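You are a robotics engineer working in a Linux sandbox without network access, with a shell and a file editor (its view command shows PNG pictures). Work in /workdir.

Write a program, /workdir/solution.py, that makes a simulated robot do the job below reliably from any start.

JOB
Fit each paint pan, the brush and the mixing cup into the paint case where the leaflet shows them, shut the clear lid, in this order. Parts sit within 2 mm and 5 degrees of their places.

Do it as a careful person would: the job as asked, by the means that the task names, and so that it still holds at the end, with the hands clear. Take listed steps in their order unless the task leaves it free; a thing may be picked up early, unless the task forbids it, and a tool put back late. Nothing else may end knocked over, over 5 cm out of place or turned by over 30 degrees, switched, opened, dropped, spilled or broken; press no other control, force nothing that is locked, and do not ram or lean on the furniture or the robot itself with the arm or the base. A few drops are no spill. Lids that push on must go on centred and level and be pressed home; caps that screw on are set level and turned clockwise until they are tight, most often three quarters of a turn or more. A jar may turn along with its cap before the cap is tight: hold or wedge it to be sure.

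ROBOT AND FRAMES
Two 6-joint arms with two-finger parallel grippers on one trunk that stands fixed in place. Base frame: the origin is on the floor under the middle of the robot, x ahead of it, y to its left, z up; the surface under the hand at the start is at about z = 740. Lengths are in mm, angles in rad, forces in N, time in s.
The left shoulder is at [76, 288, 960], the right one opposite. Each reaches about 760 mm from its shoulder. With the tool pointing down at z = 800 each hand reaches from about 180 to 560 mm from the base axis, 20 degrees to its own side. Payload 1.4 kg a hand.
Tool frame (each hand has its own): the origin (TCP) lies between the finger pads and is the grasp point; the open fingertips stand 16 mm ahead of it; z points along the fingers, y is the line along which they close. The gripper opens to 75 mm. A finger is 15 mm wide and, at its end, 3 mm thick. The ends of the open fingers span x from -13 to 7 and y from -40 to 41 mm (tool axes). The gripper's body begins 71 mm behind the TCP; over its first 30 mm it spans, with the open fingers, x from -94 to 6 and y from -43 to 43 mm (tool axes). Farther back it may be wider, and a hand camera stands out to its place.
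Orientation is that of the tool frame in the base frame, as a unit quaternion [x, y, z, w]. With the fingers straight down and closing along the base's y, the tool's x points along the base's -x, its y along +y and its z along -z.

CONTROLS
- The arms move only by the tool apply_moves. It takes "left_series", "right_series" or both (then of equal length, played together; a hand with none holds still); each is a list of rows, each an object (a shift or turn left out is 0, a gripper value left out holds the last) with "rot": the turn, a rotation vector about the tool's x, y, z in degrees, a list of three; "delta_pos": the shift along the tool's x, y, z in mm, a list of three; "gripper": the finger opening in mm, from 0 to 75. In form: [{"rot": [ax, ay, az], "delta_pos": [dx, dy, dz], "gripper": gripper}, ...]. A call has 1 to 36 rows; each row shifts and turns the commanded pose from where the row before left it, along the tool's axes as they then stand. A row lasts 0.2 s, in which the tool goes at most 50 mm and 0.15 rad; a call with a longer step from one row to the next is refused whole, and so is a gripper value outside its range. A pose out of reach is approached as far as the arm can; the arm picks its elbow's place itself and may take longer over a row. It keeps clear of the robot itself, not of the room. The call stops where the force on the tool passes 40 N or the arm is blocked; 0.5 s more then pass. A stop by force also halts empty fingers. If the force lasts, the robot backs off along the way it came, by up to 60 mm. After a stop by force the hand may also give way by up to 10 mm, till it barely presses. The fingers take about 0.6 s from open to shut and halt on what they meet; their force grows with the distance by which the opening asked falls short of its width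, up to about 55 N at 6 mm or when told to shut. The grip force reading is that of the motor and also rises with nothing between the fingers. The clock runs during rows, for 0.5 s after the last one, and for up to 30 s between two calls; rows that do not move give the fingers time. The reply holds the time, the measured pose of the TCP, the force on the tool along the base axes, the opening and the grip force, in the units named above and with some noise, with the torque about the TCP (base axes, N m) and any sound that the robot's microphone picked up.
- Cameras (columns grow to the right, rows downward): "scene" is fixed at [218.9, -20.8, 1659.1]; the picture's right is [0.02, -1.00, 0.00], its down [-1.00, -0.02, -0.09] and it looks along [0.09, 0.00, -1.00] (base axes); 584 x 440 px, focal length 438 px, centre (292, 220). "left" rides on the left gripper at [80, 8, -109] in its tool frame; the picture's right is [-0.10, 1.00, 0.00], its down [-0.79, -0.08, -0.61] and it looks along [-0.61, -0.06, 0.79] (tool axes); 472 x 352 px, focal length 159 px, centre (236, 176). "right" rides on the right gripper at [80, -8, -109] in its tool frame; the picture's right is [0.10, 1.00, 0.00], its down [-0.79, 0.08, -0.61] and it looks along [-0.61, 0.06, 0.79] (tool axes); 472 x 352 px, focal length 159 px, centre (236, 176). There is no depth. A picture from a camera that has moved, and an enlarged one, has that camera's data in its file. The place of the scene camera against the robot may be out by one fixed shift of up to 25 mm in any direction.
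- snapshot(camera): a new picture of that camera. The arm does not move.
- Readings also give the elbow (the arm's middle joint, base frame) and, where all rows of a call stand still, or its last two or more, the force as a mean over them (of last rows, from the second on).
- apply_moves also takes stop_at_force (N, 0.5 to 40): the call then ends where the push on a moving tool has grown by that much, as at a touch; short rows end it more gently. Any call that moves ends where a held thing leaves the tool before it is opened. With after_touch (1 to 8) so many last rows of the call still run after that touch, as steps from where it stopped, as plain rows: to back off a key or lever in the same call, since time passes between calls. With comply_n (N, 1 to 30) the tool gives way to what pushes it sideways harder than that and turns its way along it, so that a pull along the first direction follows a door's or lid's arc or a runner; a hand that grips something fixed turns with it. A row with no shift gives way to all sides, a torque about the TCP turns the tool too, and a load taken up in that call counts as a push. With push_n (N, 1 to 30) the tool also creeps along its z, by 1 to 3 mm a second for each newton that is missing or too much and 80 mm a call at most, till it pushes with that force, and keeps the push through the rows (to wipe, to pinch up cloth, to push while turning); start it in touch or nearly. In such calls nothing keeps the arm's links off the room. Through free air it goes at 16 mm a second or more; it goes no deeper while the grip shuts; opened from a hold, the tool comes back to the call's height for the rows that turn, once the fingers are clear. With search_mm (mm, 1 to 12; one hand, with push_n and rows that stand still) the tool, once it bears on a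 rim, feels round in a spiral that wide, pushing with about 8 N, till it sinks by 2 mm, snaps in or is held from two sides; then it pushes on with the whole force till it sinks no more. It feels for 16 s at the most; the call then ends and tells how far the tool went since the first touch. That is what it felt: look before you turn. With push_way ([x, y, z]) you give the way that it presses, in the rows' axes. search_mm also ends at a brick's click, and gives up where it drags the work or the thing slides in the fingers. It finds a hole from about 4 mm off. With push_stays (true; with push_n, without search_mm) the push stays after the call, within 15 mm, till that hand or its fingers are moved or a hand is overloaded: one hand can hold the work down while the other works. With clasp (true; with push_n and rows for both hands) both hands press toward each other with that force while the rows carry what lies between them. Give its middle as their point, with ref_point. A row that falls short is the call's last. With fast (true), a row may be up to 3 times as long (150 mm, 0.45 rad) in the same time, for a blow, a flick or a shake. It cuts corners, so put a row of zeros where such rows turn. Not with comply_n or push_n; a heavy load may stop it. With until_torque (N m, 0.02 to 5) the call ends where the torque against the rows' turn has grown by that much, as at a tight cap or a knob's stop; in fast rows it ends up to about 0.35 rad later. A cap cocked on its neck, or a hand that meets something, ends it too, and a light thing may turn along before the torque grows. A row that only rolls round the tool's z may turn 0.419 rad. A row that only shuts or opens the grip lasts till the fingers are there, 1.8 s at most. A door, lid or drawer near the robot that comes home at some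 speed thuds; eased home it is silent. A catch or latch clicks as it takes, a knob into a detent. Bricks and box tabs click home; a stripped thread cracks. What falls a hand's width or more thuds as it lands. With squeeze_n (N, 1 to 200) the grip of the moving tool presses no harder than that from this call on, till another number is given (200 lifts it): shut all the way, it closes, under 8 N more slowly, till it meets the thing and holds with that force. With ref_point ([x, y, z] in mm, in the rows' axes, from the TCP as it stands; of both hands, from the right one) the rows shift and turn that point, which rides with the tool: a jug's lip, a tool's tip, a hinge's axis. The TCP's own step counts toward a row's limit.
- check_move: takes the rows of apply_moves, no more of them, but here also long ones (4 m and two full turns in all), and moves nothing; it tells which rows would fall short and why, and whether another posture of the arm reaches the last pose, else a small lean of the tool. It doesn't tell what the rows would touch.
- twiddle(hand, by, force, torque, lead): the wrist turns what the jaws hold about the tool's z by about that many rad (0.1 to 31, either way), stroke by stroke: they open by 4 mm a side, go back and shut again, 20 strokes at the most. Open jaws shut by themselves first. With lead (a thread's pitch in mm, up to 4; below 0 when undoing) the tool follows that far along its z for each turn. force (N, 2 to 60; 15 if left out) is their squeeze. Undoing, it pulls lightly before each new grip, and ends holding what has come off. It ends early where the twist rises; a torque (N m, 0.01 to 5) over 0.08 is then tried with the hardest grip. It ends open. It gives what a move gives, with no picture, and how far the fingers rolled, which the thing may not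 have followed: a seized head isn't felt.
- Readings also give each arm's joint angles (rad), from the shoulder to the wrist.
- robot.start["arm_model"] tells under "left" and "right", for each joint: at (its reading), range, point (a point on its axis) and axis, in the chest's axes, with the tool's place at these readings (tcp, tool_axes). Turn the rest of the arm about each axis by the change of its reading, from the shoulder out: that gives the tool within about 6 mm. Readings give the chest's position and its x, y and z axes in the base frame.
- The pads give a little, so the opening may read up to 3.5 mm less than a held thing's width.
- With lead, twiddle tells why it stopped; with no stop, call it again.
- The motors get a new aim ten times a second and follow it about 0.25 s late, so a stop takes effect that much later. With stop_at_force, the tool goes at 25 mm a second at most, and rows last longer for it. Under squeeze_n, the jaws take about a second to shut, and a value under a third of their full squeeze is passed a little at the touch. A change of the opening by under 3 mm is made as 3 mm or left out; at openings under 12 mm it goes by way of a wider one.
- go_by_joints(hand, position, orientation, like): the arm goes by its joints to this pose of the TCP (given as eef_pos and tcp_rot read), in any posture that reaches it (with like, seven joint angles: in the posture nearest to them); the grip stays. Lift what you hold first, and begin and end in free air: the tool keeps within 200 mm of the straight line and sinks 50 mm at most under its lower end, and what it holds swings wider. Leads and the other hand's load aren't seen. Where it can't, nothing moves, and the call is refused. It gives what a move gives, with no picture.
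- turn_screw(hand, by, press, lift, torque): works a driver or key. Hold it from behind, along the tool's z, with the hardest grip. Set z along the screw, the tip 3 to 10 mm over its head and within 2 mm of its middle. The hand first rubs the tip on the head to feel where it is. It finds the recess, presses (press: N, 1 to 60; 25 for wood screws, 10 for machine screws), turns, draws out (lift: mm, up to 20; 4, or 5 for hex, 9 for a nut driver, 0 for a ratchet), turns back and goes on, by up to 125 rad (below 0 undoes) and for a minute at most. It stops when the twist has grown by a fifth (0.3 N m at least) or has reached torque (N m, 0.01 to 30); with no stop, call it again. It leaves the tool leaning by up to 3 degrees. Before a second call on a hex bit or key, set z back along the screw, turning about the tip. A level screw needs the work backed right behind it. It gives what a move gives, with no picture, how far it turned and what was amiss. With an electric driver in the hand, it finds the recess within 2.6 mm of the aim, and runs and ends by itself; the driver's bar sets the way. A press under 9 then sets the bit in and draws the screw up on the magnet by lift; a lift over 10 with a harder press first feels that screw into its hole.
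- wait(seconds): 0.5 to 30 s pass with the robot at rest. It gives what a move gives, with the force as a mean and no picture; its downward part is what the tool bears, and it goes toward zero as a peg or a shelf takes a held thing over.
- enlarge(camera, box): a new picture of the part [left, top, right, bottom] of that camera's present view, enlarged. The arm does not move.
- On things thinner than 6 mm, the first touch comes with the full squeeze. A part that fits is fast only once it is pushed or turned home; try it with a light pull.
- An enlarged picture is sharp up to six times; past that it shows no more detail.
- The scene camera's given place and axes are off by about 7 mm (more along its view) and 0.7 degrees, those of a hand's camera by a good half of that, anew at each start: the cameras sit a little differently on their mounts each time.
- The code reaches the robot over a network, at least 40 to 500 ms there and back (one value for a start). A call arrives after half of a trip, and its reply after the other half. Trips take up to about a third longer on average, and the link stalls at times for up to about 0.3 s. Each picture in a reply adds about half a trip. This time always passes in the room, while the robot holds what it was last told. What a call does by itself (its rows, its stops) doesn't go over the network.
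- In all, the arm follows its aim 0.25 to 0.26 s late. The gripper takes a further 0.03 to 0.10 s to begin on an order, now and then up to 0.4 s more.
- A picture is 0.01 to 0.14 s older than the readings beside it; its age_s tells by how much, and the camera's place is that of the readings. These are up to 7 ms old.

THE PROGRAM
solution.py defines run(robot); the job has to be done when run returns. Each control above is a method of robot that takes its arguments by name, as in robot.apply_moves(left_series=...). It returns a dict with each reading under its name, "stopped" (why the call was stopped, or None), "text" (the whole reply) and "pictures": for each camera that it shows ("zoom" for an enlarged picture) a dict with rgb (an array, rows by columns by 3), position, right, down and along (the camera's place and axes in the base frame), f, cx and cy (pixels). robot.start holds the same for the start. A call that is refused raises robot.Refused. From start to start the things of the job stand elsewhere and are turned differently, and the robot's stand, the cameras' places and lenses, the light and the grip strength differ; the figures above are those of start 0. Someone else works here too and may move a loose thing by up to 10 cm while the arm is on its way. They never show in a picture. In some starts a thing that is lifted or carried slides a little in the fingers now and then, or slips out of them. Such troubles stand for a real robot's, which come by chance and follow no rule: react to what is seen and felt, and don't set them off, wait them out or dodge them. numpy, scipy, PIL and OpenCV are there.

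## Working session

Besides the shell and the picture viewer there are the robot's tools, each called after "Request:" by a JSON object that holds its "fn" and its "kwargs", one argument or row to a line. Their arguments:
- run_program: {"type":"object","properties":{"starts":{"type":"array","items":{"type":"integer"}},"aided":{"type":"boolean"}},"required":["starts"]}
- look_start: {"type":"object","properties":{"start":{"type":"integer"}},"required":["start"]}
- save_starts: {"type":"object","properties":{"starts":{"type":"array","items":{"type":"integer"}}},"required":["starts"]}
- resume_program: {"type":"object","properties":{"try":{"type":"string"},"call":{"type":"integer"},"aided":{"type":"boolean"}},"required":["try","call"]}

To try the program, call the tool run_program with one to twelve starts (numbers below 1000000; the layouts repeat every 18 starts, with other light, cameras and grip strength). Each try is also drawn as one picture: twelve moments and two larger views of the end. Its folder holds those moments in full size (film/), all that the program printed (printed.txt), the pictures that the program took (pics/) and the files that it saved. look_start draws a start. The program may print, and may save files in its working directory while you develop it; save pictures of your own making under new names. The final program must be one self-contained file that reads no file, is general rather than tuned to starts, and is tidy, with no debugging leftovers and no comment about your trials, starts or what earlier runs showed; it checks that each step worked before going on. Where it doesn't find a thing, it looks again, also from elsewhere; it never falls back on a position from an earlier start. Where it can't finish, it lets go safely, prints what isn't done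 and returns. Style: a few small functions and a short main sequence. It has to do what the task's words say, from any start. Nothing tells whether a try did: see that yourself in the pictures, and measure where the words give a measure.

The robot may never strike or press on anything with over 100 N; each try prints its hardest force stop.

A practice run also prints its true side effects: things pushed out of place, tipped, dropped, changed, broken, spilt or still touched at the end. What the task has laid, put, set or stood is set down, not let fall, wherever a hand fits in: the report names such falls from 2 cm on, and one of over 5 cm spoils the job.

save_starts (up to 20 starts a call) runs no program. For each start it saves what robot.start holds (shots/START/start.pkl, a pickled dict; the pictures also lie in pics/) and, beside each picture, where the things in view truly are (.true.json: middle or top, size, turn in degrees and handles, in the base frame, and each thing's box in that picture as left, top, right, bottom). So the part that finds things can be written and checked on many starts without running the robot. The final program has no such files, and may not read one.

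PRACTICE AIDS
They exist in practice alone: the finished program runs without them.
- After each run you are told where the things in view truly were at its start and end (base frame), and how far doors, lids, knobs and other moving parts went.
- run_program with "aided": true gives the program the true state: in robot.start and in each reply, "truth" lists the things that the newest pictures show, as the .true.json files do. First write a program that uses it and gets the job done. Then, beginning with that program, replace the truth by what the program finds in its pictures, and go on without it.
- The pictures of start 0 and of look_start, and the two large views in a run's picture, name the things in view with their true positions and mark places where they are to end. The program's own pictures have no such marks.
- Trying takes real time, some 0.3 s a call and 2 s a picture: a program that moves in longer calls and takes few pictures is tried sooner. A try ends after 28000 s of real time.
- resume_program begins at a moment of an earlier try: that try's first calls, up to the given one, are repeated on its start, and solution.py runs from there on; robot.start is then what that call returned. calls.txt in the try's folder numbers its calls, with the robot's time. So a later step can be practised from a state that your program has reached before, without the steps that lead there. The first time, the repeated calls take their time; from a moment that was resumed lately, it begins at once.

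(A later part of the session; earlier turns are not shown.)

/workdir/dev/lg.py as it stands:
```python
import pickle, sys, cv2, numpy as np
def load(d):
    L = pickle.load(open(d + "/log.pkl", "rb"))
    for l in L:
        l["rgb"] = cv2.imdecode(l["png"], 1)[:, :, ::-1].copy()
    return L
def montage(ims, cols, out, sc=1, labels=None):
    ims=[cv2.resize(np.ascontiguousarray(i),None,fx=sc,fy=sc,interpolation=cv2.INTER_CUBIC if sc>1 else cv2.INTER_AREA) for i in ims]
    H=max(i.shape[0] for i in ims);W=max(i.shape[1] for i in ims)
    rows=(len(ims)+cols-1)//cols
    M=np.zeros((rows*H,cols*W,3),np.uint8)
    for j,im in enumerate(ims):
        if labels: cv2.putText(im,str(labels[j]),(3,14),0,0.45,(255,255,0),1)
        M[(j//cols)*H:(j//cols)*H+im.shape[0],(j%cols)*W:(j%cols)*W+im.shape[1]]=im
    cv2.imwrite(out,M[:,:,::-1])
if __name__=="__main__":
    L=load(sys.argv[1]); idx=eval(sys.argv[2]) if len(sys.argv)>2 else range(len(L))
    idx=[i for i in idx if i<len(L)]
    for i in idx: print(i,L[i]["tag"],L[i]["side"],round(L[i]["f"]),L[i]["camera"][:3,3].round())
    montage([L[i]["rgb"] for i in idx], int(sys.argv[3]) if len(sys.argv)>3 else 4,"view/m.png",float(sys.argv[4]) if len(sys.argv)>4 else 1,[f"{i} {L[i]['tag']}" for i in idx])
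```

```bash
cd /workdir && cat src/7_*.py src/8_*.py
```

```text
# ---------------------------------------------------------------- planning a move

class Move(NamedTuple):
    """A part's way from one pose to another."""
    name: str
    arm: Arm
    grip: Grip
    opening: float
    source: np.ndarray
    target: np.ndarray


def above(kind, T):
    return pose(Z * max(CARRY - T[2, 3] - kind.low[2], 18)) @ T


def tipped(grip, seat, back, height, rise=4.2):
    """The part with its leading corner this far back from its place and above it, and the next corners higher by rise."""
    corner = np.array(grip.corner)
    turn = rot(cross(Z, rise / 2 * corner / (corner ** 2 + 1)))
    return pose(seat[:3, 3] + corner - turn @ corner - back * corner / 6 + height * Z, turn @ seat[:3, :3])


def holds(bench, name, T, seated=False, room=None):
    """For each arm and grip, the cheapest free way to have the fingers round the part: (cost, pose, opening, joints)."""
    kind, room, found = kind_of(name), room or bench.room([name]), {}
    for grip, lean, k in itertools.product(kind.grips, LEANS, range(kind.turns)):
        P, grip = T @ pose(R=rot(Z * 2 * np.pi * k / kind.turns)), grip._replace(lean=lean)
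        path = [tipped(grip, P, 0, 5.5, 1), tipped(grip, P, 0, 5.5)] if seated else [P, pose(15 * Z) @ P]
        path = [part @ grip.tool for part in path + [above(kind, path[int(seated)])]]
        for arm in bench.arms:
            if not all(arm.easy(arm.chain.solve(pose(arm.origin) @ G), 0.5) for G in path[::2]):
                continue
            gap, opening = max((min(min(room.hand_gap(G, grip.width + play) for G in path), play / 2), grip.width + play)
                               for play in ((8,) if seated else (8, 12, 16)))
            joints = [arm.joints(G) for G in path[::2]] if gap > 1.5 else [None]
            if all(q is not None for q in joints):
                cost = 15 / gap + abs(lean) / 15 + seated * max(0, lean - 20) / 6 + max(0, grip.tip[2] - 8)
                hold = [cost + max(map(arm.strain, joints)) + 0.7 * arm.parked, P, opening, joints[1]]
                found[arm, grip] = min(found.get((arm, grip), hold), hold, key=lambda hold: hold[0])
    return found


def best_of(found):
    return {key: hold for key, hold in found.items() if hold[0] < min(other[0] for other in found.values()) + 3}


def pair(name, here, there):
    """The cheapest move with one grip that suits both ends, or None."""
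    cost = lambda key: here[key][0] + there[key][0] + 0.2 * norm(here[key][3] - there[key][3])
    key = min((key for key in here if key in there), key=cost, default=None)
    return key and Move(name, *key, here[key][2], here[key][1], there[key][1])


def roomy(room, kind, T, margin):
    """Whether a part lying at this pose would be well on the table and have this much room round it."""
    body = grid(*(np.linspace(a, b, 5) for a, b in zip(kind.low[:2], kind.high[:2])), [kind.low[2] + 3])
    return room.beside(put(T, body)) > margin and kind.corners(T)[:, 0].min() > TOP[0][0] + 30


def detour(bench, name, here):
    """A move to a free spot on the table from which the part can go to its seat, or None."""
    kind, room = kind_of(name), bench.room([name], LID_OPEN)
    onward = best_of(holds(bench, name, bench.seats[name], True, room))
    spots = [lying(kind, p, yaw * DEG) for p in grid(range(-180, 41, 30), range(-240, 241, 30), [0]) for yaw in (0, 45, 90, 135)]
    spots = [T for T in spots if roomy(room, kind, T, 22)]
    for T in sorted(spots, key=lambda T: norm(T[:2, 3] - [-60, 0]) + 0.5 * norm(T[:2, 3] - bench.parts[name][:2, 3]))[:80:2]:
        move = pair(name, here, holds(bench, name, T))
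        if move and pair(name, holds(bench, name, T, room=room), onward):
            return move
    return None


# ---------------------------------------------------------------- picking and placing

def sight_loose(bench, move, guess):
    """The pose of the part that is to be picked, by a close look, or None if it is gone or the plan no longer suits."""
    name, kind = move.name, kind_of(move.name)
    doubt = spread(4, 3, 8 if on_case(guess) else 2, 5)
    T = examine(close_view(bench, move.arm, name, guess), name, guess, doubt, afresh=guess is move.source)
    if T is None:
        if norm(bench.parts[name][:3, 3] - move.source[:3, 3]) < 5:
            bench.forget(name)
        return None
    T = level(T, kind.high[2] / 2)
    bench.parts[name], bench.sharpness[name] = pose(Z * max(0, TABLE - kind.low[2] - T[2, 3])) @ T, np.inf
    room, change = bench.room([name]), twist(inv(move.source) @ T)
    gap = min(room.hand_gap(pose(rise * Z) @ bench.parts[name] @ move.grip.tool, move.opening) for rise in (0, 15))
    return T if gap > 0.5 and norm(change[:2]) < 10 and abs(change[5]) < 12 * DEG else None


def pick(bench, move):
    """Takes the part, unless it turns out to lie otherwise than planned; returns whether it did."""
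    name, arm, kind, grip = move.name, move.arm, kind_of(move.name), move.grip.tool
    arm.grip(move.opening)
    bench.hover(arm, above(kind, move.source) @ grip)
    seen = sight_loose(bench, move, move.source)
    for _ in range(3):
        if seen is not None:
            arm.lower(seen @ grip)
            arm.steady()
            seen = sight_loose(bench, move, seen)
        if seen is None:
            arm.follow([above(kind, move.source) @ grip], 6)
            return False
        miss = (arm.tool() - seen @ grip)[:3, 3]
        if norm(miss[:2]) < 3 and abs(miss[2]) < 1.6:
            break
    if abs(arm.grip(0, kind.squeeze) - move.grip.width + 1) > 4:
        raise Trouble(f"the grip missed the {name} part")
    offset = (inv(arm.tool()) @ seen @ grip)[:3, 3] * [1, 0, 1]
    bench.held = (name, pose(offset) @ inv(grip))
    del bench.parts[name]
    arm.follow([pose(6 * Z) @ seen @ grip, above(kind, seen) @ grip], 6)
    return True


def sight_held(bench, arm, lowered=False):
    """Measures afresh where the hand is and how the part sits in it; returns the part's pose.

    A lowered part is half hidden: it is taken to be as far from the camera as before, or wholly unmoved in the fingers."""
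    name, inside = bench.held
    view, doubt = close_view(bench, arm, name, arm.tool() @ inside), spread(2, 2, 4, 3)
    guess = arm.tool() @ inside
    if lowered:
        ray = (inv(guess) @ view.camera)[:3, 3]
        doubt[:3, :3] -= 3.98 * np.outer(ray, ray) / (ray @ ray)
    T = examine(view, name, guess, doubt)
    if arm.opening < EMPTY or T is None and not lowered:
        raise Trouble(f"the {name} part does not show in the hand")
    T = guess if T is None else T
    bench.held = (name, inv(arm.tool()) @ T)
    return T


def release(bench, move):
    arm, inside = move.arm, bench.held[1]
    T = arm.tool() @ inside
    bench.held, bench.sharpness[move.name] = None, 0
    bench.parts[move.name] = pose([*T[:2, 3], move.target[2, 3]], rot(Z * heading(T)))
    arm.relax()
    arm.grip(move.grip.width + 8)
    arm.follow([pose(10 * Z) @ arm.tool(), above(kind_of(move.name), T) @ inv(inside)], 5)


def slide_in(arm, move, inside, dip, vigour):
    """Dips the part's leading corner into its seat, pushes it to one wall and then the other, lets it down and levels it."""
    tool = lambda *how: tipped(move.grip, move.target, *how) @ inv(inside)
    toward = np.sign(move.grip.corner[:2])
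    dip -= arm.flex(toward * (2.5, 0))[1]
    arm.lower(tool(1, dip))
    dip -= max(0, (arm.tool() - tool(1, dip))[2, 3])
    deeper = dip - max(0, arm.flex(toward * (0, 1.5))[1])
    for how, push in (((1, dip), (11, 0)), ((1, deeper), (8, 12)), ((1, -3), (8, 8)), ((0, -3, 1), (2, 2))):
        arm.travel([(arm.aim(tool(*how)) + arm.flex(vigour * toward * push)[0], 3)], start=arm.goal)


def settled(name, miss):
    """Whether a held part that is this far off its seat is down in it; the deeper it is, the surer the walls hold it."""
    return miss[2] < 5.2 and norm(miss[:2]) < (1.2 if name == "brush" else min(4.5, 12.2 - 2 * miss[2]))


def insert(bench, move):
    """Lets go of the part once it is seen to be in its seat; dips deeper where it slid past, and pushes harder where it stuck."""
    arm, seat, dip, vigour = move.arm, move.target, 4.0, 1.0
    for repeat in range(6):
        bench.go(arm, arm.aim(above(kind_of(move.name), tipped(move.grip, seat, 1, 0)) @ inv(bench.held[1])))
        if not bench.calibrate(arm, arm.picture()) and repeat:
            raise Trouble("the case does not show where it stood")
        sight_held(bench, arm)
        slide_in(arm, move, bench.held[1], dip, vigour)
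        miss = sight_held(bench, arm, lowered=True)[:3, 3] - seat[:3, 3]
        if settled(move.name, miss):
            return release(bench, move)
        if max(miss * np.sign(move.grip.corner)) > 2:
            dip = max(2.5, dip - 0.8)
        else:
            dip, vigour = 4.0, min(1.6, vigour + 0.3)
        arm.follow([pose(20 * Z) @ arm.tool()], 5)
    raise Trouble(f"the {move.name} part would not go in")


def set_down(bench, move):
    """Lays the part back where it was, or on its spot on the table if that is still free."""
    arm, kind = move.arm, kind_of(move.name)
    bench.hover(arm, above(kind, move.target) @ move.grip.tool)
    if move.target is not move.source and not roomy(bench.room(), kind, move.target, 12):
        raise Trouble("another part lies in the way")
    arm.lower(pose(-3 * Z) @ move.target @ inv(bench.held[1]), learn=0)
    release(bench, move)


def in_seat(bench, arm, name, leeway):
    """Whether the hand's camera shows the part in its seat; notes where it shows, or forgets a pose that was only guessed.

    No wall holds the brush lengthwise, so it has the closest limit."""
    seat, (shift, turn) = bench.seats[name], {"brush": (1.2, 4), "cup": (1.6, 5)}.get(name, (1.6, 4))
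    T = examine(close_view(bench, arm, name, seat), name, seat, spread(1.5, 2, 3, 2))
    if T is None:
        if bench.sharpness[name] == 0:
            bench.forget(name)
        return False
    miss = twist(inv(seat) @ T) / leeway
    seated = norm(miss[:2]) < shift and abs(miss[2]) < 2.2 and norm(miss[3:]) < turn * DEG
    bench.parts[name], bench.sharpness[name] = seat if seated else level(T, kind_of(name).high[2] / 2), np.inf
    return seated


def check_seat(bench, name, leeway=1.0):
    """Notes the part as done if it shows in its seat, from where the hand is or else in one of two looks from above."""
    arm = min(bench.arms, key=lambda arm: arm.parked)
    around = np.r_[kind_of(name).corners(bench.seats[name], 20), CASE_EDGES[::150, 0]]
    for looks in range(3):
        if looks:
            bench.calibrate(arm, bench.look(arm, around, 170))
        if in_seat(bench, arm, name, leeway if looks else 0.75 * leeway):
            bench.done.add(name)
            return True
    return False


def let_go(bench, arm, opening):
    """Lowers what the hand holds onto what lies under it, opens and lifts the hand."""
    if bench.held:
        name, T = bench.held[0], level(arm.tool() @ bench.held[1])
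        drop = pose(-Z * bench.room().drop(kind_of(name).corners(T)))
        bench.held, bench.parts[name], bench.sharpness[name] = None, drop @ T, 0
        if arm.opening > EMPTY:
            with contextlib.suppress(Trouble):
                arm.follow([drop @ arm.tool()], 4)
    arm.grip(opening)
    arm.follow([pose(Z * np.clip(45 - arm.tool()[2, 3], 0, 36)) @ arm.tool()], 5)


def recover(bench, move):
    """After a mishap, puts back what the hand still holds, or else lets go where it is."""
    arm = move.arm
    arm.note(bench.robot.wait(seconds=1))
    if bench.held and arm.opening > EMPTY:
        with contextlib.suppress(Trouble):
            arm.follow([pose(10 * Z) @ arm.tool()], 4)
            set_down(bench, move._replace(target=move.source))
    let_go(bench, arm, move.opening)


def carry(bench, move):
    if move is None:
        raise Trouble("no way to move a part")
    try:
        if not pick(bench, move):
            return
        if on_case(move.target):
            insert(bench, move)
        else:
            set_down(bench, move)
    except Trouble:
        recover(bench, move)
        raise


# ---------------------------------------------------------------- the lid

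FORK = 36


def fork_path(down, side, lean, first, last):
    """Tool poses that swing the lid by its tab. On the way down the far finger draws it over its balance and the near one
    bears it; on the way up the near one keeps to the tab's arc, so that it never thrusts against the lid's front wall."""
    path = []
    high = [(a, 1) for a in range(130, 65, -8)] if down else [(a, -1) for a in range(114, 53, -4)]
    for angle, finger in high + [(a, -1) for a in range(50, -3, -4)]:
        slant = rot(-Y * np.interp(angle, [0, 130], [last, first]) * DEG)
        tab = put(lid_pose(angle * DEG), TAB) - finger * (FORK / 2 + 2) * slant[:, 0]
        path.append(pose(tab, slant @ downward(side * np.pi / 2, lean * DEG)) @ pose(-9 * Z))
    behind = pose(path[0][:3, 2] * -25 + 8 * rot(-Y * first * DEG)[:, 0]) @ path[0]
    path = [behind, behind @ pose(25 * Z), *path, pose(-20 * X) @ path[-1], pose(-25 * X + 30 * Z) @ path[-1]]
    return path if down else path[::-1]


def plan_swing(bench, down):
    room, plans = bench.room(["lid"]), []
    for arm, side, lean, first, last in itertools.product(bench.arms, (-1, 1), (0, -12, 12, -24, 24), (0, 12, 24, 36), (36, 50)):
        path = fork_path(down, side, lean, first, last)
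        joints = [arm.chain.solve(pose(arm.origin) @ T) for T in path]
        if all(arm.easy(q) for q in joints) and min(room.hand_gap(T, FORK) for T in path) > 0.5:
            plans.append((max(map(arm.strain, joints)) + (first + abs(lean) - last) / 15 + 0.7 * arm.parked, arm, path))
    for _, arm, path in sorted(plans, key=lambda plan: plan[0]):
        if all(arm.joints(T) is not None for T in path):
            return arm, path
    raise Trouble("no way to swing the lid")


def lid_angle(bench, arm):
    """Measures how far the lid stands open: from low down to tell ajar from shut, from higher up to avoid its glare when open."""
    facing = rot(-Y * (50 if bench.lid < LID_OPEN / 2 else 20) * DEG) @ Z
    label = np.concatenate([put(lid_pose(angle), LABEL_EDGES[::10, 0]) for angle in (0, LID_OPEN)])
    for _ in range(4):
        view = bench.look(arm, np.r_[label, CASE_EDGES[::25, 0]], 220, facing)
        angle = find_lid(view) if bench.calibrate(arm, view) else None
        if angle is not None and angle < 10 * DEG:
            view = arm.picture(np.array([-10, 50, 0]), 95)
            angle = find_lid(view) if bench.calibrate(arm, view) else None
        if angle is not None:
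            bench.lid = angle
            return angle
    raise Trouble("the lid's label is not in sight")


def swing_lid(bench, down):
    """Eases the lid down onto its catch, or opens it from there."""
    for _ in range(3):
        arm, path = plan_swing(bench, down)
        arm.grip(FORK)
        bench.go(arm, arm.aim(path[0]))
        bench.calibrate(arm, arm.picture())
        arm.follow(path, 5)
        bench.lid = CATCH if down else LID_OPEN
        if abs(bench.lid - lid_angle(bench, arm)) < (5 if down else 20) * DEG:
            return
    raise Trouble("the lid did not follow the hand")


def press_lid(bench):
    """Presses the lid's front with the fingertips, a little harder each time, until it clicks or the arm is stopped."""
    room, plans = bench.room(), []
    for arm, yaw, lean in itertools.product(bench.arms, range(-60, 61, 30), (0, 12, 24)):
        T = pose([-36, 0, 14], downward(yaw * DEG, lean * DEG)) @ pose(-16 * Z)
        joints = [arm.joints(pose(rise * Z) @ T) for rise in (25, -72)]
        if all(q is not None for q in joints) and room.hand_gap(pose(25 * Z) @ T, 0) > 10:
            plans.append((arm.strain(joints[0]) + lean / 12 + 2 * arm.parked, arm, T))
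    if not plans:
        raise Trouble("no way to press the lid")
    _, arm, T = min(plans, key=lambda plan: plan[0])
    arm.grip(0, 40)
    bench.go(arm, arm.aim(pose(25 * Z) @ T))
    with contextlib.suppress(Trouble):
        for depth in range(0, 73, 6):
            arm.follow([pose(-depth * Z) @ T], 4)
            if "click" in arm.heard:
                break
    arm.follow([pose(25 * Z) @ T], 6)
    return arm


# ---------------------------------------------------------------- the job

def uncover(bench, name):
    """Moves aside what keeps the hand from the part, a neighbour or the open lid; failing that, lets the arms stretch."""
    T, loose = bench.parts[name], [other for other in bench.parts if other not in bench.done]
    for other in sorted(loose, key=lambda other: norm(bench.parts[other][:3, 3] - T[:3, 3]))[1:4]:
        if holds(bench, name, T, room=bench.room([name, other])):
            here = holds(bench, other, bench.parts[other])
            if here:
                return carry(bench, detour(bench, other, here))
    if bench.lid > 2 * CATCH and holds(bench, name, T, room=bench.room([name], CATCH)):
        return swing_lid(bench, down=True)
    if bench.arms[0].spare[2, 0] == ELBOW_STRETCHED:
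        bench.forget(name)
    for arm in bench.arms:
        arm.spare[2, 0] = ELBOW_STRETCHED
    raise Trouble(f"the {name} part can't be gripped where it lies")


def clear_lid_way(bench):
    """Fetches a part that the open lid would cover, or opens the lid if there is none."""
    for name, T in bench.parts.items():
        here = name not in bench.done and T[0, 3] > 50 and holds(bench, name, T)
        if here and not holds(bench, name, T, room=bench.room([name], LID_OPEN)):
            return carry(bench, detour(bench, name, here))
    return swing_lid(bench, down=False)


def next_step(bench, name):
    """Does one thing toward getting the part into its seat; one that may lie askew on the case goes by way of the table."""
    if name in bench.parts and norm((bench.parts[name] - bench.seats[name])[:2, 3]) < 10 and check_seat(bench, name):
        return None
    if name not in bench.parts:
        return search(bench, name)
    if bench.lid < LID_OPEN - 20 * DEG:
        return clear_lid_way(bench)
    here = holds(bench, name, bench.parts[name])
    if not here:
        return uncover(bench, name)
    there = holds(bench, name, bench.seats[name], True)
    direct = (name == "brush" or not on_case(bench.parts[name])) and pair(name, here, best_of(there))
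    return carry(bench, direct or detour(bench, name, here) or pair(name, here, there))


def persist(step, finished, times, complaint):
    """Repeats a step, through a few mishaps, until its work is finished."""
    mishaps = 0
    while not finished():
        if times == 0 or mishaps == 6:
            raise Trouble(complaint)
        times -= 1
        try:
            step()
        except Trouble as trouble:
            mishaps += 1
            print(f"Trying again: {trouble}.")


def inspect(bench, leeway=1.35):
    """Looks at every seat once more; returns whether all parts have stayed in theirs."""
    arm = min(bench.arms, key=lambda arm: arm.parked)
    bench.calibrate(arm, bench.look(arm, CASE_EDGES[::12, 0], 190))
    bench.done = {name for name in bench.seats if in_seat(bench, arm, name, leeway)}
    return all([name in bench.done or check_seat(bench, name, leeway) for name in bench.seats])


def fill_case(bench):
    for _ in range(3):
        for name in bench.seats:
            persist(lambda: next_step(bench, name), lambda: name in bench.done, 20, f"the {name} part is not in its place")
        if inspect(bench):
            return
    raise Trouble("not all parts stay in their places")


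def shut_lid(bench):
    step = lambda: swing_lid(bench, down=True) if bench.lid > 3 * CATCH else lid_angle(bench, press_lid(bench))
    persist(step, lambda: bench.lid < CATCH / 3, 6, "the lid did not catch")


def withdraw(bench):
    for arm in sorted(bench.arms, key=lambda arm: arm.parked):
        try:
            bench.park(arm)
        except Trouble as trouble:
            print(f"The {arm.side} hand stays where it is: {trouble}.")


def run(robot):
    bench = None
    try:
        bench = Bench(robot)
        survey(bench)
        fill_case(bench)
        shut_lid(bench)
        print("Done: all parts are in their places and the lid is shut.")
    except (Trouble, robot.Refused) as trouble:
        left = [name for name in PARTS if not bench or name not in bench.done]
        print(f"Gave up: {trouble}. Not done: {', '.join(left + ['lid'])}.")
    if bench:
        withdraw(bench)
```

```bash
cd /workdir && cat dev/t_elbow.py; cat view/plan_new.txt | cut -c1-400; cat dev/t114b.py; cat mk.sh; cat dev/e12.py; nproc
```

```text
exec(open("/workdir/dev/S.py").read())
Rb.wait = lambda self, seconds: self.start
s=int(sys.argv[1]); b=fakebench(s); out=[]
for name in PARTS:
    if name not in b.parts: continue
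    for k in range(3):
        m=next_move(b,name)
        if not m:
            out.append(name+":blocked"); break
        for a in b.arms: a.parked = a is not m.arm
        if on_case(m.target):
            q=[m.arm.chain.solve(pose(m.arm.origin)@pose(h*Z)@tipped(m.grip,m.target,0,0,1)@m.grip.tool) for h in (0,20)]
            e=[-1 if x is None else round(x[2],2) for x in q]
            out.append(show(b,m)+f" e{e[0]}/{e[1]}"+("!!!" if e[1]<0.6 else "")); break
        out.append(show(b,m)); b.parts[name]=m.target
    b.parts[name]=b.seats[name]; b.done.add(name)
print(s," | ".join(out))
0 red:blocked | orange:blocked | yellow:r w36 o52 l12 g8 e0.93/0.89 | green:l w36 o52 l0 g8 e1.09/1.07 | blue:l w36 o52 l0 g8 e0.9/0.87 | purple:l w36 o52 l12 g8 e1.08/1.06 | brown:r w36 o48 l0 g8 e1.28/1.26 | black:r w36 o52 l0 g8 e1.4/1.38 | brush:r w12 o28 l-12 g2 STAGE[-120. -120.] | brush:r w12 o28 l0 g2 e1.12/1.1 | cup:r w32 o48 l0 g8 e1.61/1.59
1 red:r w24 o40 l12 g8 e1.05/1.02 | orange:l w36 o52 l12 g8 e1.39/1.37 | yellow:r w36h o52 l-30 g3 STAGE[-180.  -90.] | yellow:r w36 o52 l12 g8 e1.23/1.21 | green:l w36h o52 l42 g2 STAGE[ 30. 180.] | green:l w36 o52 l12 g8 e1.12/1.09 | blue:l w36 o48 l12 g7 e0.93/0.9 | purple:r w36 o52 l0 g8 e1.38/1.36 | brown:l w24 o40 l0 g8 STAGE[-90.  60.] | brown:r w36 o52 l0 g8 e1.48/1.46 | black:r w36 o52 l-
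2 red:l w36 o52 l-30 g6 e1.87/1.86 | orange:l w36 o52 l0 g8 e1.69/1.67 | yellow:r w36 o52 l30 g8 STAGE[-90.  60.] | yellow:l w36 o52 l0 g8 e1.62/1.6 | green:l w36 o52 l0 g8 e1.54/1.51 | blue:l w36 o52 l0 g8 e1.44/1.42 | purple:r w36 o52 l22 g8 e1.13/1.1 | brown:r w24h o40 l-30 g7 STAGE[-180.  -90.] | brown:l w36 o52 l0 g8 e1.18/1.16 | black:l w36 o52 l0 g8 e1.02/0.99 | brush:l w12 o28 l0 g2 e1.67/
3 red:r w36 o52 l42 g8 STAGE[-90.  60.] | red:l w36 o52 l0 g8 e1.46/1.44 | orange:l w36 o52 l22 g8 e1.58/1.56 | yellow:l w36 o52 l0 g8 e1.32/1.3 | green:l w36 o52 l0 g8 e1.22/1.2 | blue:l w36 o52 l0 g8 e1.11/1.08 | purple:r w36 o52 l0 g8 STAGE[-120. -120.] | purple:l w36 o52 l0 g8 e0.96/0.93 | brown:l w36 o52 l12 g8 e1.1/1.07 | black:l w36 o52 l12 g8 e0.95/0.92 | brush:r w12 o28 l0 g2 STAGE[ -90. 
4 red:r w36 o52 l0 g8 STAGE[-120. -120.] | red:l w24 o40 l12 g8 e1.31/1.29 | orange:l w36 o52 l0 g8 e1.02/1.0 | yellow:l w36 o52 l30 g8 e1.44/1.42 | green:l w36 o48 l12 g5 e1.02/0.99 | blue:l w36 o52 l12 g8 e0.84/0.8 | purple:r w36 o52 l12 g8 e1.05/1.02 | brown:l w24 o40 l0 g8 STAGE[-90.  60.] | brown:r w36 o52 l12 g8 e1.18/1.15 | black:l w24 o40 l0 g8 STAGE[-90.  60.] | black:r w36 o52 l12 g8 e1.
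5 red:l w24 o40 l22 g8 e1.59/1.57 | orange:l w36 o52 l0 g8 e1.02/1.0 | yellow:r w36 o52 l0 g8 STAGE[-120. -120.] | yellow:l w36 o52 l12 g8 e1.15/1.12 | green:blocked | blue:l w36 o52 l22 g8 e1.12/1.09 | purple:blocked | brown:r w36 o52 l12 g8 e1.17/1.15 | black:r w36 o52 l30 g8 e1.5/1.48 | brush:l w12 o28 l12 g2 STAGE[-90. 150.] | brush:l w12 o28 l0 g2 e0.86/0.83 | cup:r w32 o48 l0 g8 e1.41/1.39
6 red:l w24 o40 l12 g8 e1.23/1.2 | orange:l w36 o52 l0 g8 e1.01/0.98 | yellow:r w36 o48 l36 g6 STAGE[-90.  60.] | yellow:l w36 o52 l0 g8 e0.9/0.87 | green:l w36 o52 l0 g8 e0.75/0.71 | blue:l w36 o52 l12 g8 e0.89/0.86 | purple:r w24 o40 l0 g8 STAGE[ -60. -180.] | purple:l w36 o52 l22 g8 e0.98/0.95 | brown:l w36 o52 l-12 g8 e1.03/1.0 | black:l w36 o52 l22 g8 e0.69/0.64 | brush:l w12 o28 l22 g2 e1.38
7 red:l w24 o40 l0 g8 e1.2/1.17 | orange:l w36 o52 l0 g8 e1.4/1.38 | yellow:l w36 o48 l0 g8 e1.32/1.3 | green:l w36 o52 l12 g8 e1.4/1.37 | blue:l w36 o52 l22 g8 e1.45/1.43 | purple:l w36 o52 l30 g8 e1.48/1.46 | brown:l w36 o52 l12 g8 e1.1/1.07 | black:l w36 o52 l12 g8 e0.95/0.92 | brush:l w12 o28 l0 g2 e1.65/1.63 | cup:r w32 o48 l42 g8 STAGE[  30. -180.] | cup:r w32 o48 l12 g8 e1.25/1.23
8 red:r w24 o40 l0 g8 STAGE[   0. -180.] | red:l w24 o40 l22 g8 e1.96/1.94 | orange:l w36 o52 l0 g8 e1.55/1.53 | yellow:r w36 o52 l0 g8 STAGE[-120. -120.] | yellow:l w36 o52 l0 g8 e1.46/1.44 | green:l w24 o40 l-22 g7 STAGE[-90.  60.] | green:l w36 o52 l0 g8 e1.35/1.32 | blue:l w36 o52 l0 g8 e1.21/1.19 | purple:l w24 o40 l0 g8 STAGE[-90.  60.] | purple:l w36 o52 l0 g8 e1.05/1.03 | brown:l w36 o52 l
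9 red:l w24 o40 l12 g8 e1.46/1.44 | orange:l w36 o52 l0 g8 e1.25/1.22 | yellow:r w36 o52 l0 g8 STAGE[-120. -120.] | yellow:l w36 o52 l12 g8 e1.33/1.31 | green:l w24 o40 l30 g8 STAGE[-60. 180.] | green:l w36 o52 l0 g8 e0.99/0.96 | blue:l w36 o52 l12 g8 e1.13/1.1 | purple:r w36 o52 l22 g8 e1.03/1.0 | brown:l w36 o52 l12 g8 e0.79/0.75 | black:r w36 o52 l22 g8 e1.27/1.25 | brush:l w12 o28 l0 g2 e1.18/
10 red:l w36 o52 l0 g8 e1.34/1.31 | orange:l w36 o52 l0 g8 e1.24/1.22 | yellow:l w36 o52 l0 g8 e1.13/1.11 | green:l w36 o52 l0 g8 e0.99/0.96 | blue:l w36 o52 l0 g8 e0.8/0.77 | purple:r w36 o52 l22 g8 e1.03/1.0 | brown:r w36 o48 l12 g7 e0.92/0.88 | black:l w36 o52 l22 g8 e0.93/0.9 | brush:l w12 o28 l0 g2 e1.18/1.16 | cup:r w32 o48 l-22 g8 e1.18/1.16
11 red:r w24 o40 l12 g8 e1.05/1.02 | orange:l w36 o52 l0 g8 e1.13/1.1 | yellow:l w36 o52 l0 g2 e0.94/0.91 | green:l w36 o52 l22 g8 e1.36/1.33 | blue:l w36 o52 l12 g8 e0.93/0.9 | purple:blocked | brown:l w36 o52 l22 g8 e0.85/0.82 | black:l w36 o52 l12 g8 STAGE[-90.  60.] | black:r w36 o52 l0 g8 e1.58/1.56 | brush:r w12 o28 l0 g2 e1.4/1.38 | cup:r w32 o48 l0 g8 e1.73/1.71
12 red:r w36 o44 l30 g2 STAGE[-120. -120.] | red:l w36 o52 l0 g8 e1.46/1.44 | orange:l w36 o52 l0 g8 e1.4/1.38 | yellow:r w24 o40 l0 g8 STAGE[-120. -120.] | yellow:l w36 o52 l0 g8 e1.32/1.3 | green:l w36 o52 l0 g8 e1.23/1.2 | blue:l w36 o52 l0 g8 e1.11/1.08 | purple:l w36 o52 l12 g8 e1.22/1.19 | brown:l w36 o52 l12 g7 e1.1/1.07 | black:l w36 o52 l12 g8 e0.95/0.92 | brush:l w12 o28 l0 g2 e1.4/1.38 
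13 red:l w24 o40 l0 g8 e1.29/1.27 | orange:blocked | yellow:r w36 o52 l22 g8 e1.22/1.19 | green:l w36 o52 l0 g8 e1.09/1.07 | blue:l w36 o52 l0 g8 e0.9/0.86 | purple:r w36 o52 l0 g8 e1.13/1.11 | brown:r w36 o52 l22 g8 e1.64/1.62 | black:l w36 o52 l22 g8 e1.02/1.0 | brush:l w12 o28 l-22 g2 STAGE[-120.  120.] | brush:l w12 o28 l0 g2 e1.22/1.2 | cup:r w32 o48 l0 g8 e1.6/1.58
14 red:l w24 o40 l0 g8 e1.54/1.52 | orange:l w36 o52 l0 g8 e1.69/1.67 | yellow:r w36 o52 l0 g8 STAGE[ -30. -180.] | yellow:l w36 o52 l12 g8 e1.75/1.73 | green:l w36 o48 l0 g5 e1.54/1.51 | blue:l w36 o52 l-22 g8 STAGE[-90.  60.] | blue:l w36 o52 l0 g8 e1.44/1.42 | purple:l w36 o52 l0 g8 e1.32/1.3 | brown:l w36 o52 l12 g8 e1.43/1.41 | black:l w36 o52 l0 g8 e1.01/0.99 | brush:l w12 o28 l22 g2 e1.93/1
15 red:r w36 o52 l0 g8 STAGE[-180.   30.] | red:l w36 o52 l0 g8 e1.46/1.44 | orange:l w36 o52 l0 g8 e1.4/1.38 | yellow:l w36 o52 l22 g8 e1.55/1.53 | green:l w36 o52 l0 g8 e1.22/1.2 | blue:l w36 o52 l0 g8 e1.11/1.08 | purple:r w36 o52 l30 g8 STAGE[-90.  60.] | purple:l w36 o52 l0 g8 e0.96/0.93 | brown:l w36 o52 l12 g8 e1.1/1.07 | black:l w36 o48 l12 g5 e0.95/0.91 | brush:l w12 o28 l22 g2 e1.68/1.66
16 red:r w36 o52 l0 g8 STAGE[ -60. -180.] | red:l w24 o40 l30 g8 e1.78/1.76 | orange:l w36 o52 l0 g8 e1.03/1.0 | yellow:l w36 o52 l0 g7 e0.85/0.82 | green:l w36 o52 l12 g8 e1.02/0.99 | blue:l w36 o52 l12 g8 e0.84/0.8 | purple:r w36 o52 l12 g8 e1.05/1.02 | brown:l w24 o40 l0 g8 STAGE[-90.  60.] | brown:r w36 o52 l12 g8 e1.18/1.15 | black:l w36 o52 l22 g8 STAGE[-90.  60.] | black:r w36 o52 l12 g8 e1
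17 red:r w36 o52 l36 g8 STAGE[ -30. -180.] | red:l w24 o40 l36 g8 e1.62/1.6 | orange:l w36 o52 l0 g8 e0.64/0.59!!! | yellow:l w36 o52 l36 g8 e0.78/0.75 | green:l w36 o52 l30 g8 e0.66/0.62 | blue:l w36 o52 l-22 g8 e0.71/0.69 | purple:l w36 o52 l36 g8 e0.6/0.55!!! | brown:l w24h o40 l30 g11 e0.85/0.82 | black:l w24h o40 l36 g10 e0.93/0.91 | brush:l w12 o28 l22 g2 e0.96/0.93 | cup:r w32 o48 l42 g8 ST
exec(open("/workdir/dev/S.py").read())
from PIL import Image
Rb.wait = lambda self, seconds: self.start
def bench_from(s, run, i):
    L=pickle.load(open(run+"/log.pkl","rb")); l=L[i]
    rb=Rb(); rb.start=pickle.load(open(f"/workdir/shots/{s}/start.pkl","rb"))
    globals()["find_origin"]=lambda r: l["origin"]
    b=Bench(rb)
    for a in b.arms:
        k=[x for x in L[:i+1] if x["side"]==a.side][-1]
        a.fix,a.mount,a.q,a.looked_from,a.parked=k["fix"],k["mount"],k["q"],k["q"],a.side!=l["side"]
    b.parts,b.leaflet,b.lid=l["parts"],l["leaflet"],l["lid"]
    b.seats={**dict(zip(PAINTS, POCKETS)), "brush": BRUSH_SEAT, "cup": CUP_SEAT}
    return b
b=bench_from(114,"/workdir/runs/040_start114",116)
m=next_move(b,"cup"); print(show(b,m), m.arm.joints(tipped(m.grip,m.target,0,-3,1)@m.grip.tool,None,0.1))
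arm=b.arms[1]; arm.q=np.array([0.61,1.40,0.34,1.26,1.6,0.03])
for h in (10,20,36):
    q=arm.aim(pose(h*Z)@arm.tool()); print(h,q,put(arm.tool(q),16*Z)-put(arm.tool(),16*Z), put(arm.tool((q+arm.q)/2),16*Z)-put(arm.tool(),16*Z))
b=bench_from(109,"/workdir/runs/040_start109",63); arm=b.arms[1]
st=b.robot.start; read=pose(st["right_eef_pos"],Rotation.from_quat(st["right_tcp_rot"]).as_matrix()); m0=inv(read)@camera_pose(st["pictures"]["right"])
ims=[]
for n in (253,256,258,260):
    f=f"/workdir/runs/039_start109/pics/{n}_right.png"
    p=json.load(open(f[:-3]+"json")); p["rgb"]=np.array(Image.open(f).convert("RGB"))
    arm.q=arm.chain.solve(camera_pose(p)@inv(m0))
    v=View(p,arm.camera()); v.raw=p["rgb"]; v.free=v.without([put(arm.tool(),x) for x in hand_bodies(75)])
    free=v.without([kind_of(k).corners(T,1.0) for k,T in b.parts.items() if norm(T[:2,3])<220])
    c=find_case(v,spread(2,2,0.6,0.6),free)
    if c: v.camera=inv(c[0])@v.camera
    inside = grid([-85, -73, -61], np.linspace(44, 106, 8), [12.5])
    outside = np.r_[grid([-93, -53], np.linspace(44, 106, 8), [12.5]), grid([-80, -66], [35, 115], [12.5])]
    sc=[]
    for angle in np.arange(132)*DEG:
        a_, b_ = (sample(v.tone["purple"], v.pixels(put(lid_pose(angle), points))[None])[0] for points in (inside, outside))
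        sc.append(np.percentile(a_, 35) - np.percentile(b_, 75) + 0.2 * (a_.mean() - b_.mean()))
    T, share, _ = v.fit("purple", lid_pose(np.argmax(sc)*DEG), lambda eye: LABEL_EDGES, np.diag(np.square([0.3, 1, 0.1, 1e-4, 4 * DEG, 1e-4])), (8, 5, 3, 2))
    print(n,bool(c),np.argmax(sc),round(max(sc),1),round(share,2),round(max(sc[:110]),1),v.camera[:3,3].round())
    ims.append(draw(v,np.r_[CASE_EDGES[::3,0],put(lid_pose(LID_OPEN),LABEL_EDGES[::3,0])]))
montage(ims,2,"/workdir/view/m.png",0.9)
#!/bin/sh
cd /workdir && cat src/[0-9]_*.py dev/hook.py $@ > solution.py && python -c "import ast;ast.parse(open('solution.py').read())" && wc -l solution.py
STATE["steps"] = True
import builtins
_logf = open("log.txt", "w")
def print(*a):
    builtins.print(*a, file=_logf, flush=True)
    if not str(a[0]).startswith("["): builtins.print(*a)
2
```

```bash
cd /workdir && cat dev/S.py; cat dev/hook.py; cat dev/t_body.py; grep '^17' view/plan_new.txt; grep -o '[a-z]*:[lr] w24h* o40 l[-0-9]* g[0-9]* e' view/plan_new.txt | sort | uniq -c; ls runs | tail -20
```

```text
import glob, sys, pickle, json
import numpy as np
src = "".join(open(f).read() for f in sorted(glob.glob("/workdir/src/[0-9]_*.py")))
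exec(compile(src, "src", "exec"))
sys.path.insert(0, "/workdir/dev")
from lg import load, montage
np.set_printoptions(precision=2, suppress=True, linewidth=200)
def mkview(l):
    v = View(dict(rgb=l["rgb"], f=l["f"], cx=l["cx"], cy=l["cy"]), l["camera"].copy())
    tool = l["camera"] @ inv(l["guess"]) @ l["tool"]
    v.free = v.without([put(tool, b) for b in hand_bodies(l["opening"])])
    v.raw = l["rgb"]; v.hand = tool
    return v
def draw(v, pts, im=None, col=(0, 255, 0), sc=2):
    if im is None: im = cv2.resize(v.raw, None, fx=sc, fy=sc, interpolation=cv2.INTER_CUBIC)
    for u in v.pixels(pts):
        u = (u + 0.5) * sc - 0.5
        if abs(u).max() < 5000: cv2.circle(im, (int(u[0] * 16), int(u[1] * 16)), 12, col, -1, cv2.LINE_AA, 4)
    return im
def rect(v, T, xs, ys, z, s=0.25, g=10):
    gx, gy = np.meshgrid(np.arange(*xs, s), np.arange(*ys, s), indexing="ij")
    r = sample(v.raw, v.pixels(put(T, np.stack([gx, gy, z + 0 * gx], -1))))
    if g:
        for x in range(xs[0], xs[1], g): r[int((x - xs[0]) / s), ::4] = (255, 0, 255)
        for y in range(ys[0], ys[1], g): r[::4, int((y - ys[0]) / s)] = (255, 0, 255)
    return r
def alltruth(s):
    out = {}
    for c in ("scene", "left", "right"):
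        tr = json.load(open(f"/workdir/shots/{s}/pics/000_{c}.true.json"))
        tr = tr if isinstance(tr, list) else [v for v in tr.values() if isinstance(v, list)][0]
        for t in tr: out[t["name"]] = t
    c = out["paint case"]["centre"]; o = np.array([c[0], c[1], 756.])
    P = {}
    for n, t in out.items():
        if "yaw" in t: P[n.replace(" paint pan", "").replace("paint ", "").replace("mixing ", "")] = pose([t["centre"][0] - o[0], t["centre"][1] - o[1], -16], rot(Z * t["yaw"] * DEG))
    return o, P
def scene(s):
    st = pickle.load(open(f"/workdir/shots/{s}/start.pkl", "rb")); p = st["pictures"]["scene"]
    o, P = alltruth(s)
    v = View(p, pose(-o) @ camera_pose(p)); v.raw = p["rgb"]
    T, _ = find_case(v, spread(25, 15, 2, 2), v.free); v.camera = inv(T) @ v.camera
    return v, o, P
def startview(s, cam):
    st = pickle.load(open(f"/workdir/shots/{s}/start.pkl", "rb")); p = st["pictures"][cam]
    o, P = alltruth(s)
    v = View(p, pose(-o) @ camera_pose(p)); v.raw = p["rgb"]
    if cam != "scene":
        tool = pose(-o) @ pose(st[cam + "_eef_pos"], Rotation.from_quat(st[cam + "_tcp_rot"]).as_matrix())
        v.free = v.without([put(tool, b) for b in hand_bodies(75)])
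    T, _ = find_case(v, spread(25, 15, 2.5, 3), v.free); v.camera = inv(T) @ v.camera
    return v, o, P
def startviews():
    import os
    f = "/workdir/dev/sv.pkl"
    if not os.path.exists(f):
        out = []
        for s in range(18):
            for cam in ("scene", "left", "right"):
                v, o, P = startview(s, cam)
                out.append((s, cam, v.raw, v.f, v.centre, v.camera, v.free.astype("u1"), o, P))
        pickle.dump(out, open(f, "wb"))
    for s, cam, raw, f, c, T, free, o, P in pickle.load(open(f, "rb")):
        v = View(dict(rgb=raw, f=f, cx=c[0] + .5, cy=c[1] + .5), T); v.raw = raw; v.free = free.astype("f4")
        yield s, cam, v, o, P
class Rb:
    class Refused(Exception): pass
LEAF = {3: (141, 90, 0), 5: (170, 0, 0), 7: (150, 92, 0), 13: (172, 0, 0), 16: (167, -22, 0), 17: (110, 92, -4)}
def fakebench(s):
    rb = Rb(); rb.start = pickle.load(open(f"/workdir/shots/{s}/start.pkl", "rb"))
    o, P = alltruth(s)
    g = globals(); fo = g["find_origin"]; g["find_origin"] = lambda r: o
    b = Bench(rb); g["find_origin"] = fo
    b.leaflet = P["leaflet"] @ pose(R=rot(Z * np.pi / 2)) @ pose([-99.5, 0, 0]) if "leaflet" in P else pose([*LEAF[s][:2], -16], rot(Z * LEAF[s][2] * DEG))
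    b.parts = {n: lying(kind_of(n), P[n][:3, 3], heading(P[n])) for n in PARTS if n in P}
    b.seats = {**dict(zip(PAINTS, POCKETS)), "brush": BRUSH_SEAT, "cup": CUP_SEAT}
    return b
def next_move(bench, name):
    here = holds(bench, name, bench.parts[name])
    there = holds(bench, name, bench.seats[name], True)
    return here and (pair(name, here, best_of(there)) or detour(bench, name, here) or pair(name, here, there))
def show(b, m):
    G = m.source @ m.grip.tool
    room = b.room([m.name])
    direct = norm(m.target[:3, 3] - b.seats[m.name][:3, 3]) < 1
    return f"{m.name}:{m.arm.side[0]} w{m.grip.width}{'h' if m.grip.tip[2] > 8 else ''} o{m.opening} l{m.grip.lean} g{room.hand_gap(G, m.opening):.0f}" + ("" if direct else f" STAGE{m.target[:2, 3].round()}")


# ---- dev hooks
import pickle, time, traceback
np.set_printoptions(precision=2, suppress=True, linewidth=220, legacy="1.25")
LOG = []
STATE = {}
_picture = Arm.picture
def _pic(self, at=None, half=80.0):
    v = _picture(self, at, half); STATE['arm'] = self
    tag = "/".join(f.name for f in traceback.extract_stack()[-4:-1])
    b = STATE.get("bench")
    LOG.append(dict(view=v, tag=tag, side=self.side, q=self.q.copy(), tool=self.tool(), guess=v.camera.copy(), opening=self.opening, t=self.reply["t"], truth=self.reply.get("truth"), mount=self.mount.copy(), fix=self.fix.copy(),
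        parts=dict(b.parts), held=b.held, leaflet=b.leaflet, lid=b.lid, origin=b.origin))
    if len(LOG) > 14: pack(LOG[-15])
    return v
Arm.picture = _pic
_binit = Bench.__init__
def _bi(self, robot):
    _binit(self, robot); STATE["bench"] = self
Bench.__init__ = _bi
_vinit = View.__init__
def _vi(self, picture, camera):
    _vinit(self, picture, camera); self.raw = picture
View.__init__ = _vi
def pack(l):
    if "view" in l:
        v = l.pop("view")
        l.update(png=cv2.imencode(".jpg", np.ascontiguousarray(v.raw["rgb"][:, :, ::-1]), [cv2.IMWRITE_JPEG_QUALITY, 97, cv2.IMWRITE_JPEG_SAMPLING_FACTOR, 0x111111])[1], f=v.f, cx=v.raw["cx"], cy=v.raw["cy"], camera=v.camera)
    return l
def dump():
    pickle.dump([pack(l) for l in LOG], open("log.pkl", "wb")); pickle.dump(SENDS, open("sends.pkl", "wb"))
SENDS = []
_travel = Arm.travel
def _tv(self, legs, learn=0.0, **o):
    q0, lag0 = self.q.copy(), {k: v.copy() for k, v in self.lag.items()}
    _travel(self, legs, learn, **o)
    tags = [f.name for f in traceback.extract_stack()[-4:-1]]; r = self.reply; b = STATE["bench"]
    SENDS.append(dict(side=self.side, tag="/".join(tags), q0=q0, goal=legs[-1][0], q=self.q.copy(), cmd=self.chain.solve(self.command), way=self.way.copy(), lag=lag0, t=r["t"],
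                      W=np.r_[r[self.side + "_wrist_force"], r[self.side + "_torque"]], J=self.chain.jacobian(self.q), want=self.tool(legs[-1][0]), got=self.tool(), held=b.held))
    if STATE.get("steps") and ("slide_in" in tags[-2:] or "pick" in tags[-2:] and tags[-1] == "lower"):
        I = b.held[1] if b.held else np.eye(4)
        say("      ", tags[-1], "want", (self.tool(legs[-1][0]) @ I)[:3, 3].round(1), "got", ps(self.tool() @ I) if b.held else self.tool()[:3, 3].round(1), "F", r[self.side + "_wrist_force"])
Arm.travel = _tv
def truths(reply):
    tr = {t["name"].replace(" paint pan", "").replace("paint ", "").replace("mixing ", ""): t for t in reply.get("truth") or []}
    STATE.setdefault("truth", {}).update(tr); tr = STATE["truth"]
    if "case" not in tr: return {}
    o = np.array([*tr["case"]["centre"][:2], 756])
    return {n: (np.array([*t["centre"][:2], t["foot_top_z"][0]]) - o, t["yaw"], t["tilt"]) for n, t in tr.items() if "yaw" in t}
def say(*a):
    b = STATE.get("bench")
    print(f"[{max(x.reply['t'] for x in b.arms):.0f}s #{len(LOG)}]" if b else "", *a)
_cal = Arm.calibrate
def _c(self, view, covered=()):
    g = view.camera; ok = _cal(self, view, covered)
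    if STATE.get("verbose", 1) > 1 or not ok and traceback.extract_stack()[-4].name not in ("sight_loose", "carry") or norm((view.camera - g)[:3, 3]) > 4: say("  cal", self.side, ok, twist(view.camera @ inv(g)) * [1, 1, 1, 57, 57, 57])
    return ok
Arm.calibrate = _c
_mf = Arm.measure_fingers
def _m(self, views):
    m = self.mount[:3, 3].copy(); ok = _mf(self, views); say("  fingers", self.side, ok, self.mount[:3, 3] - m); return ok
Arm.measure_fingers = _m
_route = route
def route(*a):
    t = time.time(); r = _route(*a)
    if len(r) > 1: say("  route", len(r), [a[0].tool(s[-1])[:3, 3].round() for s in r], f"{time.time() - t:.1f}s")
    return r

def tr_of(name):
    b = STATE["bench"]
    for a in sorted(b.arms, key=lambda a: a.reply["t"]): tr = truths(a.reply)
    t = tr.get(name)
    return t and f"true {t[0].round(1)} yaw {t[1]:.1f} tilt {t[2]:.1f}" or ""
def ps(T): return "None" if T is None else f"{T[:3, 3].round(1)} yaw {heading(T) / DEG:.1f} tilt {(T[:2, 2] / DEG).round(1)}"
_refine = refine
def refine(*a, **k):
    r = _refine(*a, **k); STATE.setdefault("shares", []).append(r[2]); return r
_examine = examine
def examine(view, name, guess, doubt, **k):
    STATE["shares"] = []; arm = STATE["arm"]
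    T = _examine(view, name, guess, doubt, **k); LOG[-1].update(name=name, part_guess=guess, part=T, doubt=doubt)
    who = traceback.extract_stack()[-2].name
    say(f"   {who} {name}", ps(T), "| guess", guess[:3, 3].round(1) , f"sh {max(STATE['shares']):.2f} op {arm.opening:.1f}", tr_of(name)); return T
_carry = carry
def carry(bench, m):
    if m is None: return _carry(bench, m)
    say(f"MOVE {m.name} {m.arm.side} w{m.grip.width} o{m.opening} lean {m.grip.lean} tip {m.grip.tip[2]}", m.source[:3, 3].round(), "->", m.target[:3, 3].round(), round(heading(m.target) / DEG))
    return _carry(bench, m)
_sl = study_leaflet
def study_leaflet(bench, arm):
    o = _sl(bench, arm); say("leaflet", ps(bench.leaflet), o and " ".join(o)); return o
_la = lid_angle
def lid_angle(bench, arm):
    a = _la(bench, arm); say("lid", round(a / DEG, 1), [t.get("now") for t in arm.reply.get("truth") or [] if "lid" in t["name"]]); return a
_se = search
def search(bench, name):
    if name not in bench.parts: say("search", name)
    _se(bench, name)
_run = run
def run(robot):
    try:
        truths(robot.start); _run(robot); say("end")
    finally:
        dump()
exec(open("/workdir/dev/S.py").read())
import re, collections
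O=pickle.load(open("/workdir/runs/045_start127/body.pkl","rb"))
st=pickle.load(open("/workdir/shots/127/start.pkl","rb"))
room=Room([(np.eye(4),(-300,-430,812),(163,430,908))])
print(collections.Counter(re.sub(r"-?[\d.]+ (mm|rad)|\[.*?\]","",o[2])[:100] for o in O).most_common(12))
pts,extra=hand_points(76); rows=[]
for side,A,t in O:
    m=re.search(r"short: row 6 \(row 6: the arm would meet the robot's body; short by ([\d.]+) mm",t)
    if m:
        T=pose([-230+float(m[1]),0,0])@A
        d=room.distances(put(T,pts))[0]-extra; i=d.argmin()
        rows.append((d[i],side,T,pts[i],put(T,pts[i])))
rows.sort(key=lambda r:-r[0])
print(len(rows),np.percentile([r[0] for r in rows],[0,5,25,50,75,95,100]))
for r in rows[:14]+rows[14::14]: print(round(r[0],1),r[1],r[2][:3,3].round(),"z",r[2][:3,2],"x",r[2][:3,0],r[3].round(),r[4].round())
T=pose([223.5,-134.7,779.1],Rotation.from_quat([0.866,0.353,-0.32,0.148]).as_matrix())
p,e=hand_points(48); d=room.distances(put(T,p))[0]-e; print("127:",d.min(),p[d.argmin()],put(T,p[d.argmin()]))
pickle.dump(rows,open("/workdir/dev/body_rows.pkl","wb"))
print([pickle.load(open(f"/workdir/shots/{s}/start.pkl","rb"))["chest position"] for s in (0,1,2,3,17,109,114,127,143)])
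17 red:r w36 o52 l36 g8 STAGE[ -30. -180.] | red:l w24 o40 l36 g8 e1.62/1.6 | orange:l w36 o52 l0 g8 e0.64/0.59!!! | yellow:l w36 o52 l36 g8 e0.78/0.75 | green:l w36 o52 l30 g8 e0.66/0.62 | blue:l w36 o52 l-22 g8 e0.71/0.69 | purple:l w36 o52 l36 g8 e0.6/0.55!!! | brown:l w24h o40 l30 g11 e0.85/0.82 | black:l w24h o40 l36 g10 e0.93/0.91 | brush:l w12 o28 l22 g2 e0.96/0.93 | cup:r w32 o48 l42 g8 STAGE[   0. -180.] | cup:r w32 o48 l22 g8 e0.92/0.89
      1 black:l w24h o40 l36 g10 e
      1 brown:l w24h o40 l30 g11 e
      3 red:l w24 o40 l0 g8 e
      3 red:l w24 o40 l12 g8 e
      2 red:l w24 o40 l22 g8 e
      1 red:l w24 o40 l30 g8 e
      1 red:l w24 o40 l36 g8 e
      2 red:r w24 o40 l12 g8 e
039_start111
039_start112
039_start113
039_start114
039_start119
039_start121
039_start125
040_start109
040_start114
042_start126
042_start127
042_start128
042_start129
042_start130
042_start131
042_start132
042_start133
042_start143
044_start127
045_start127
```

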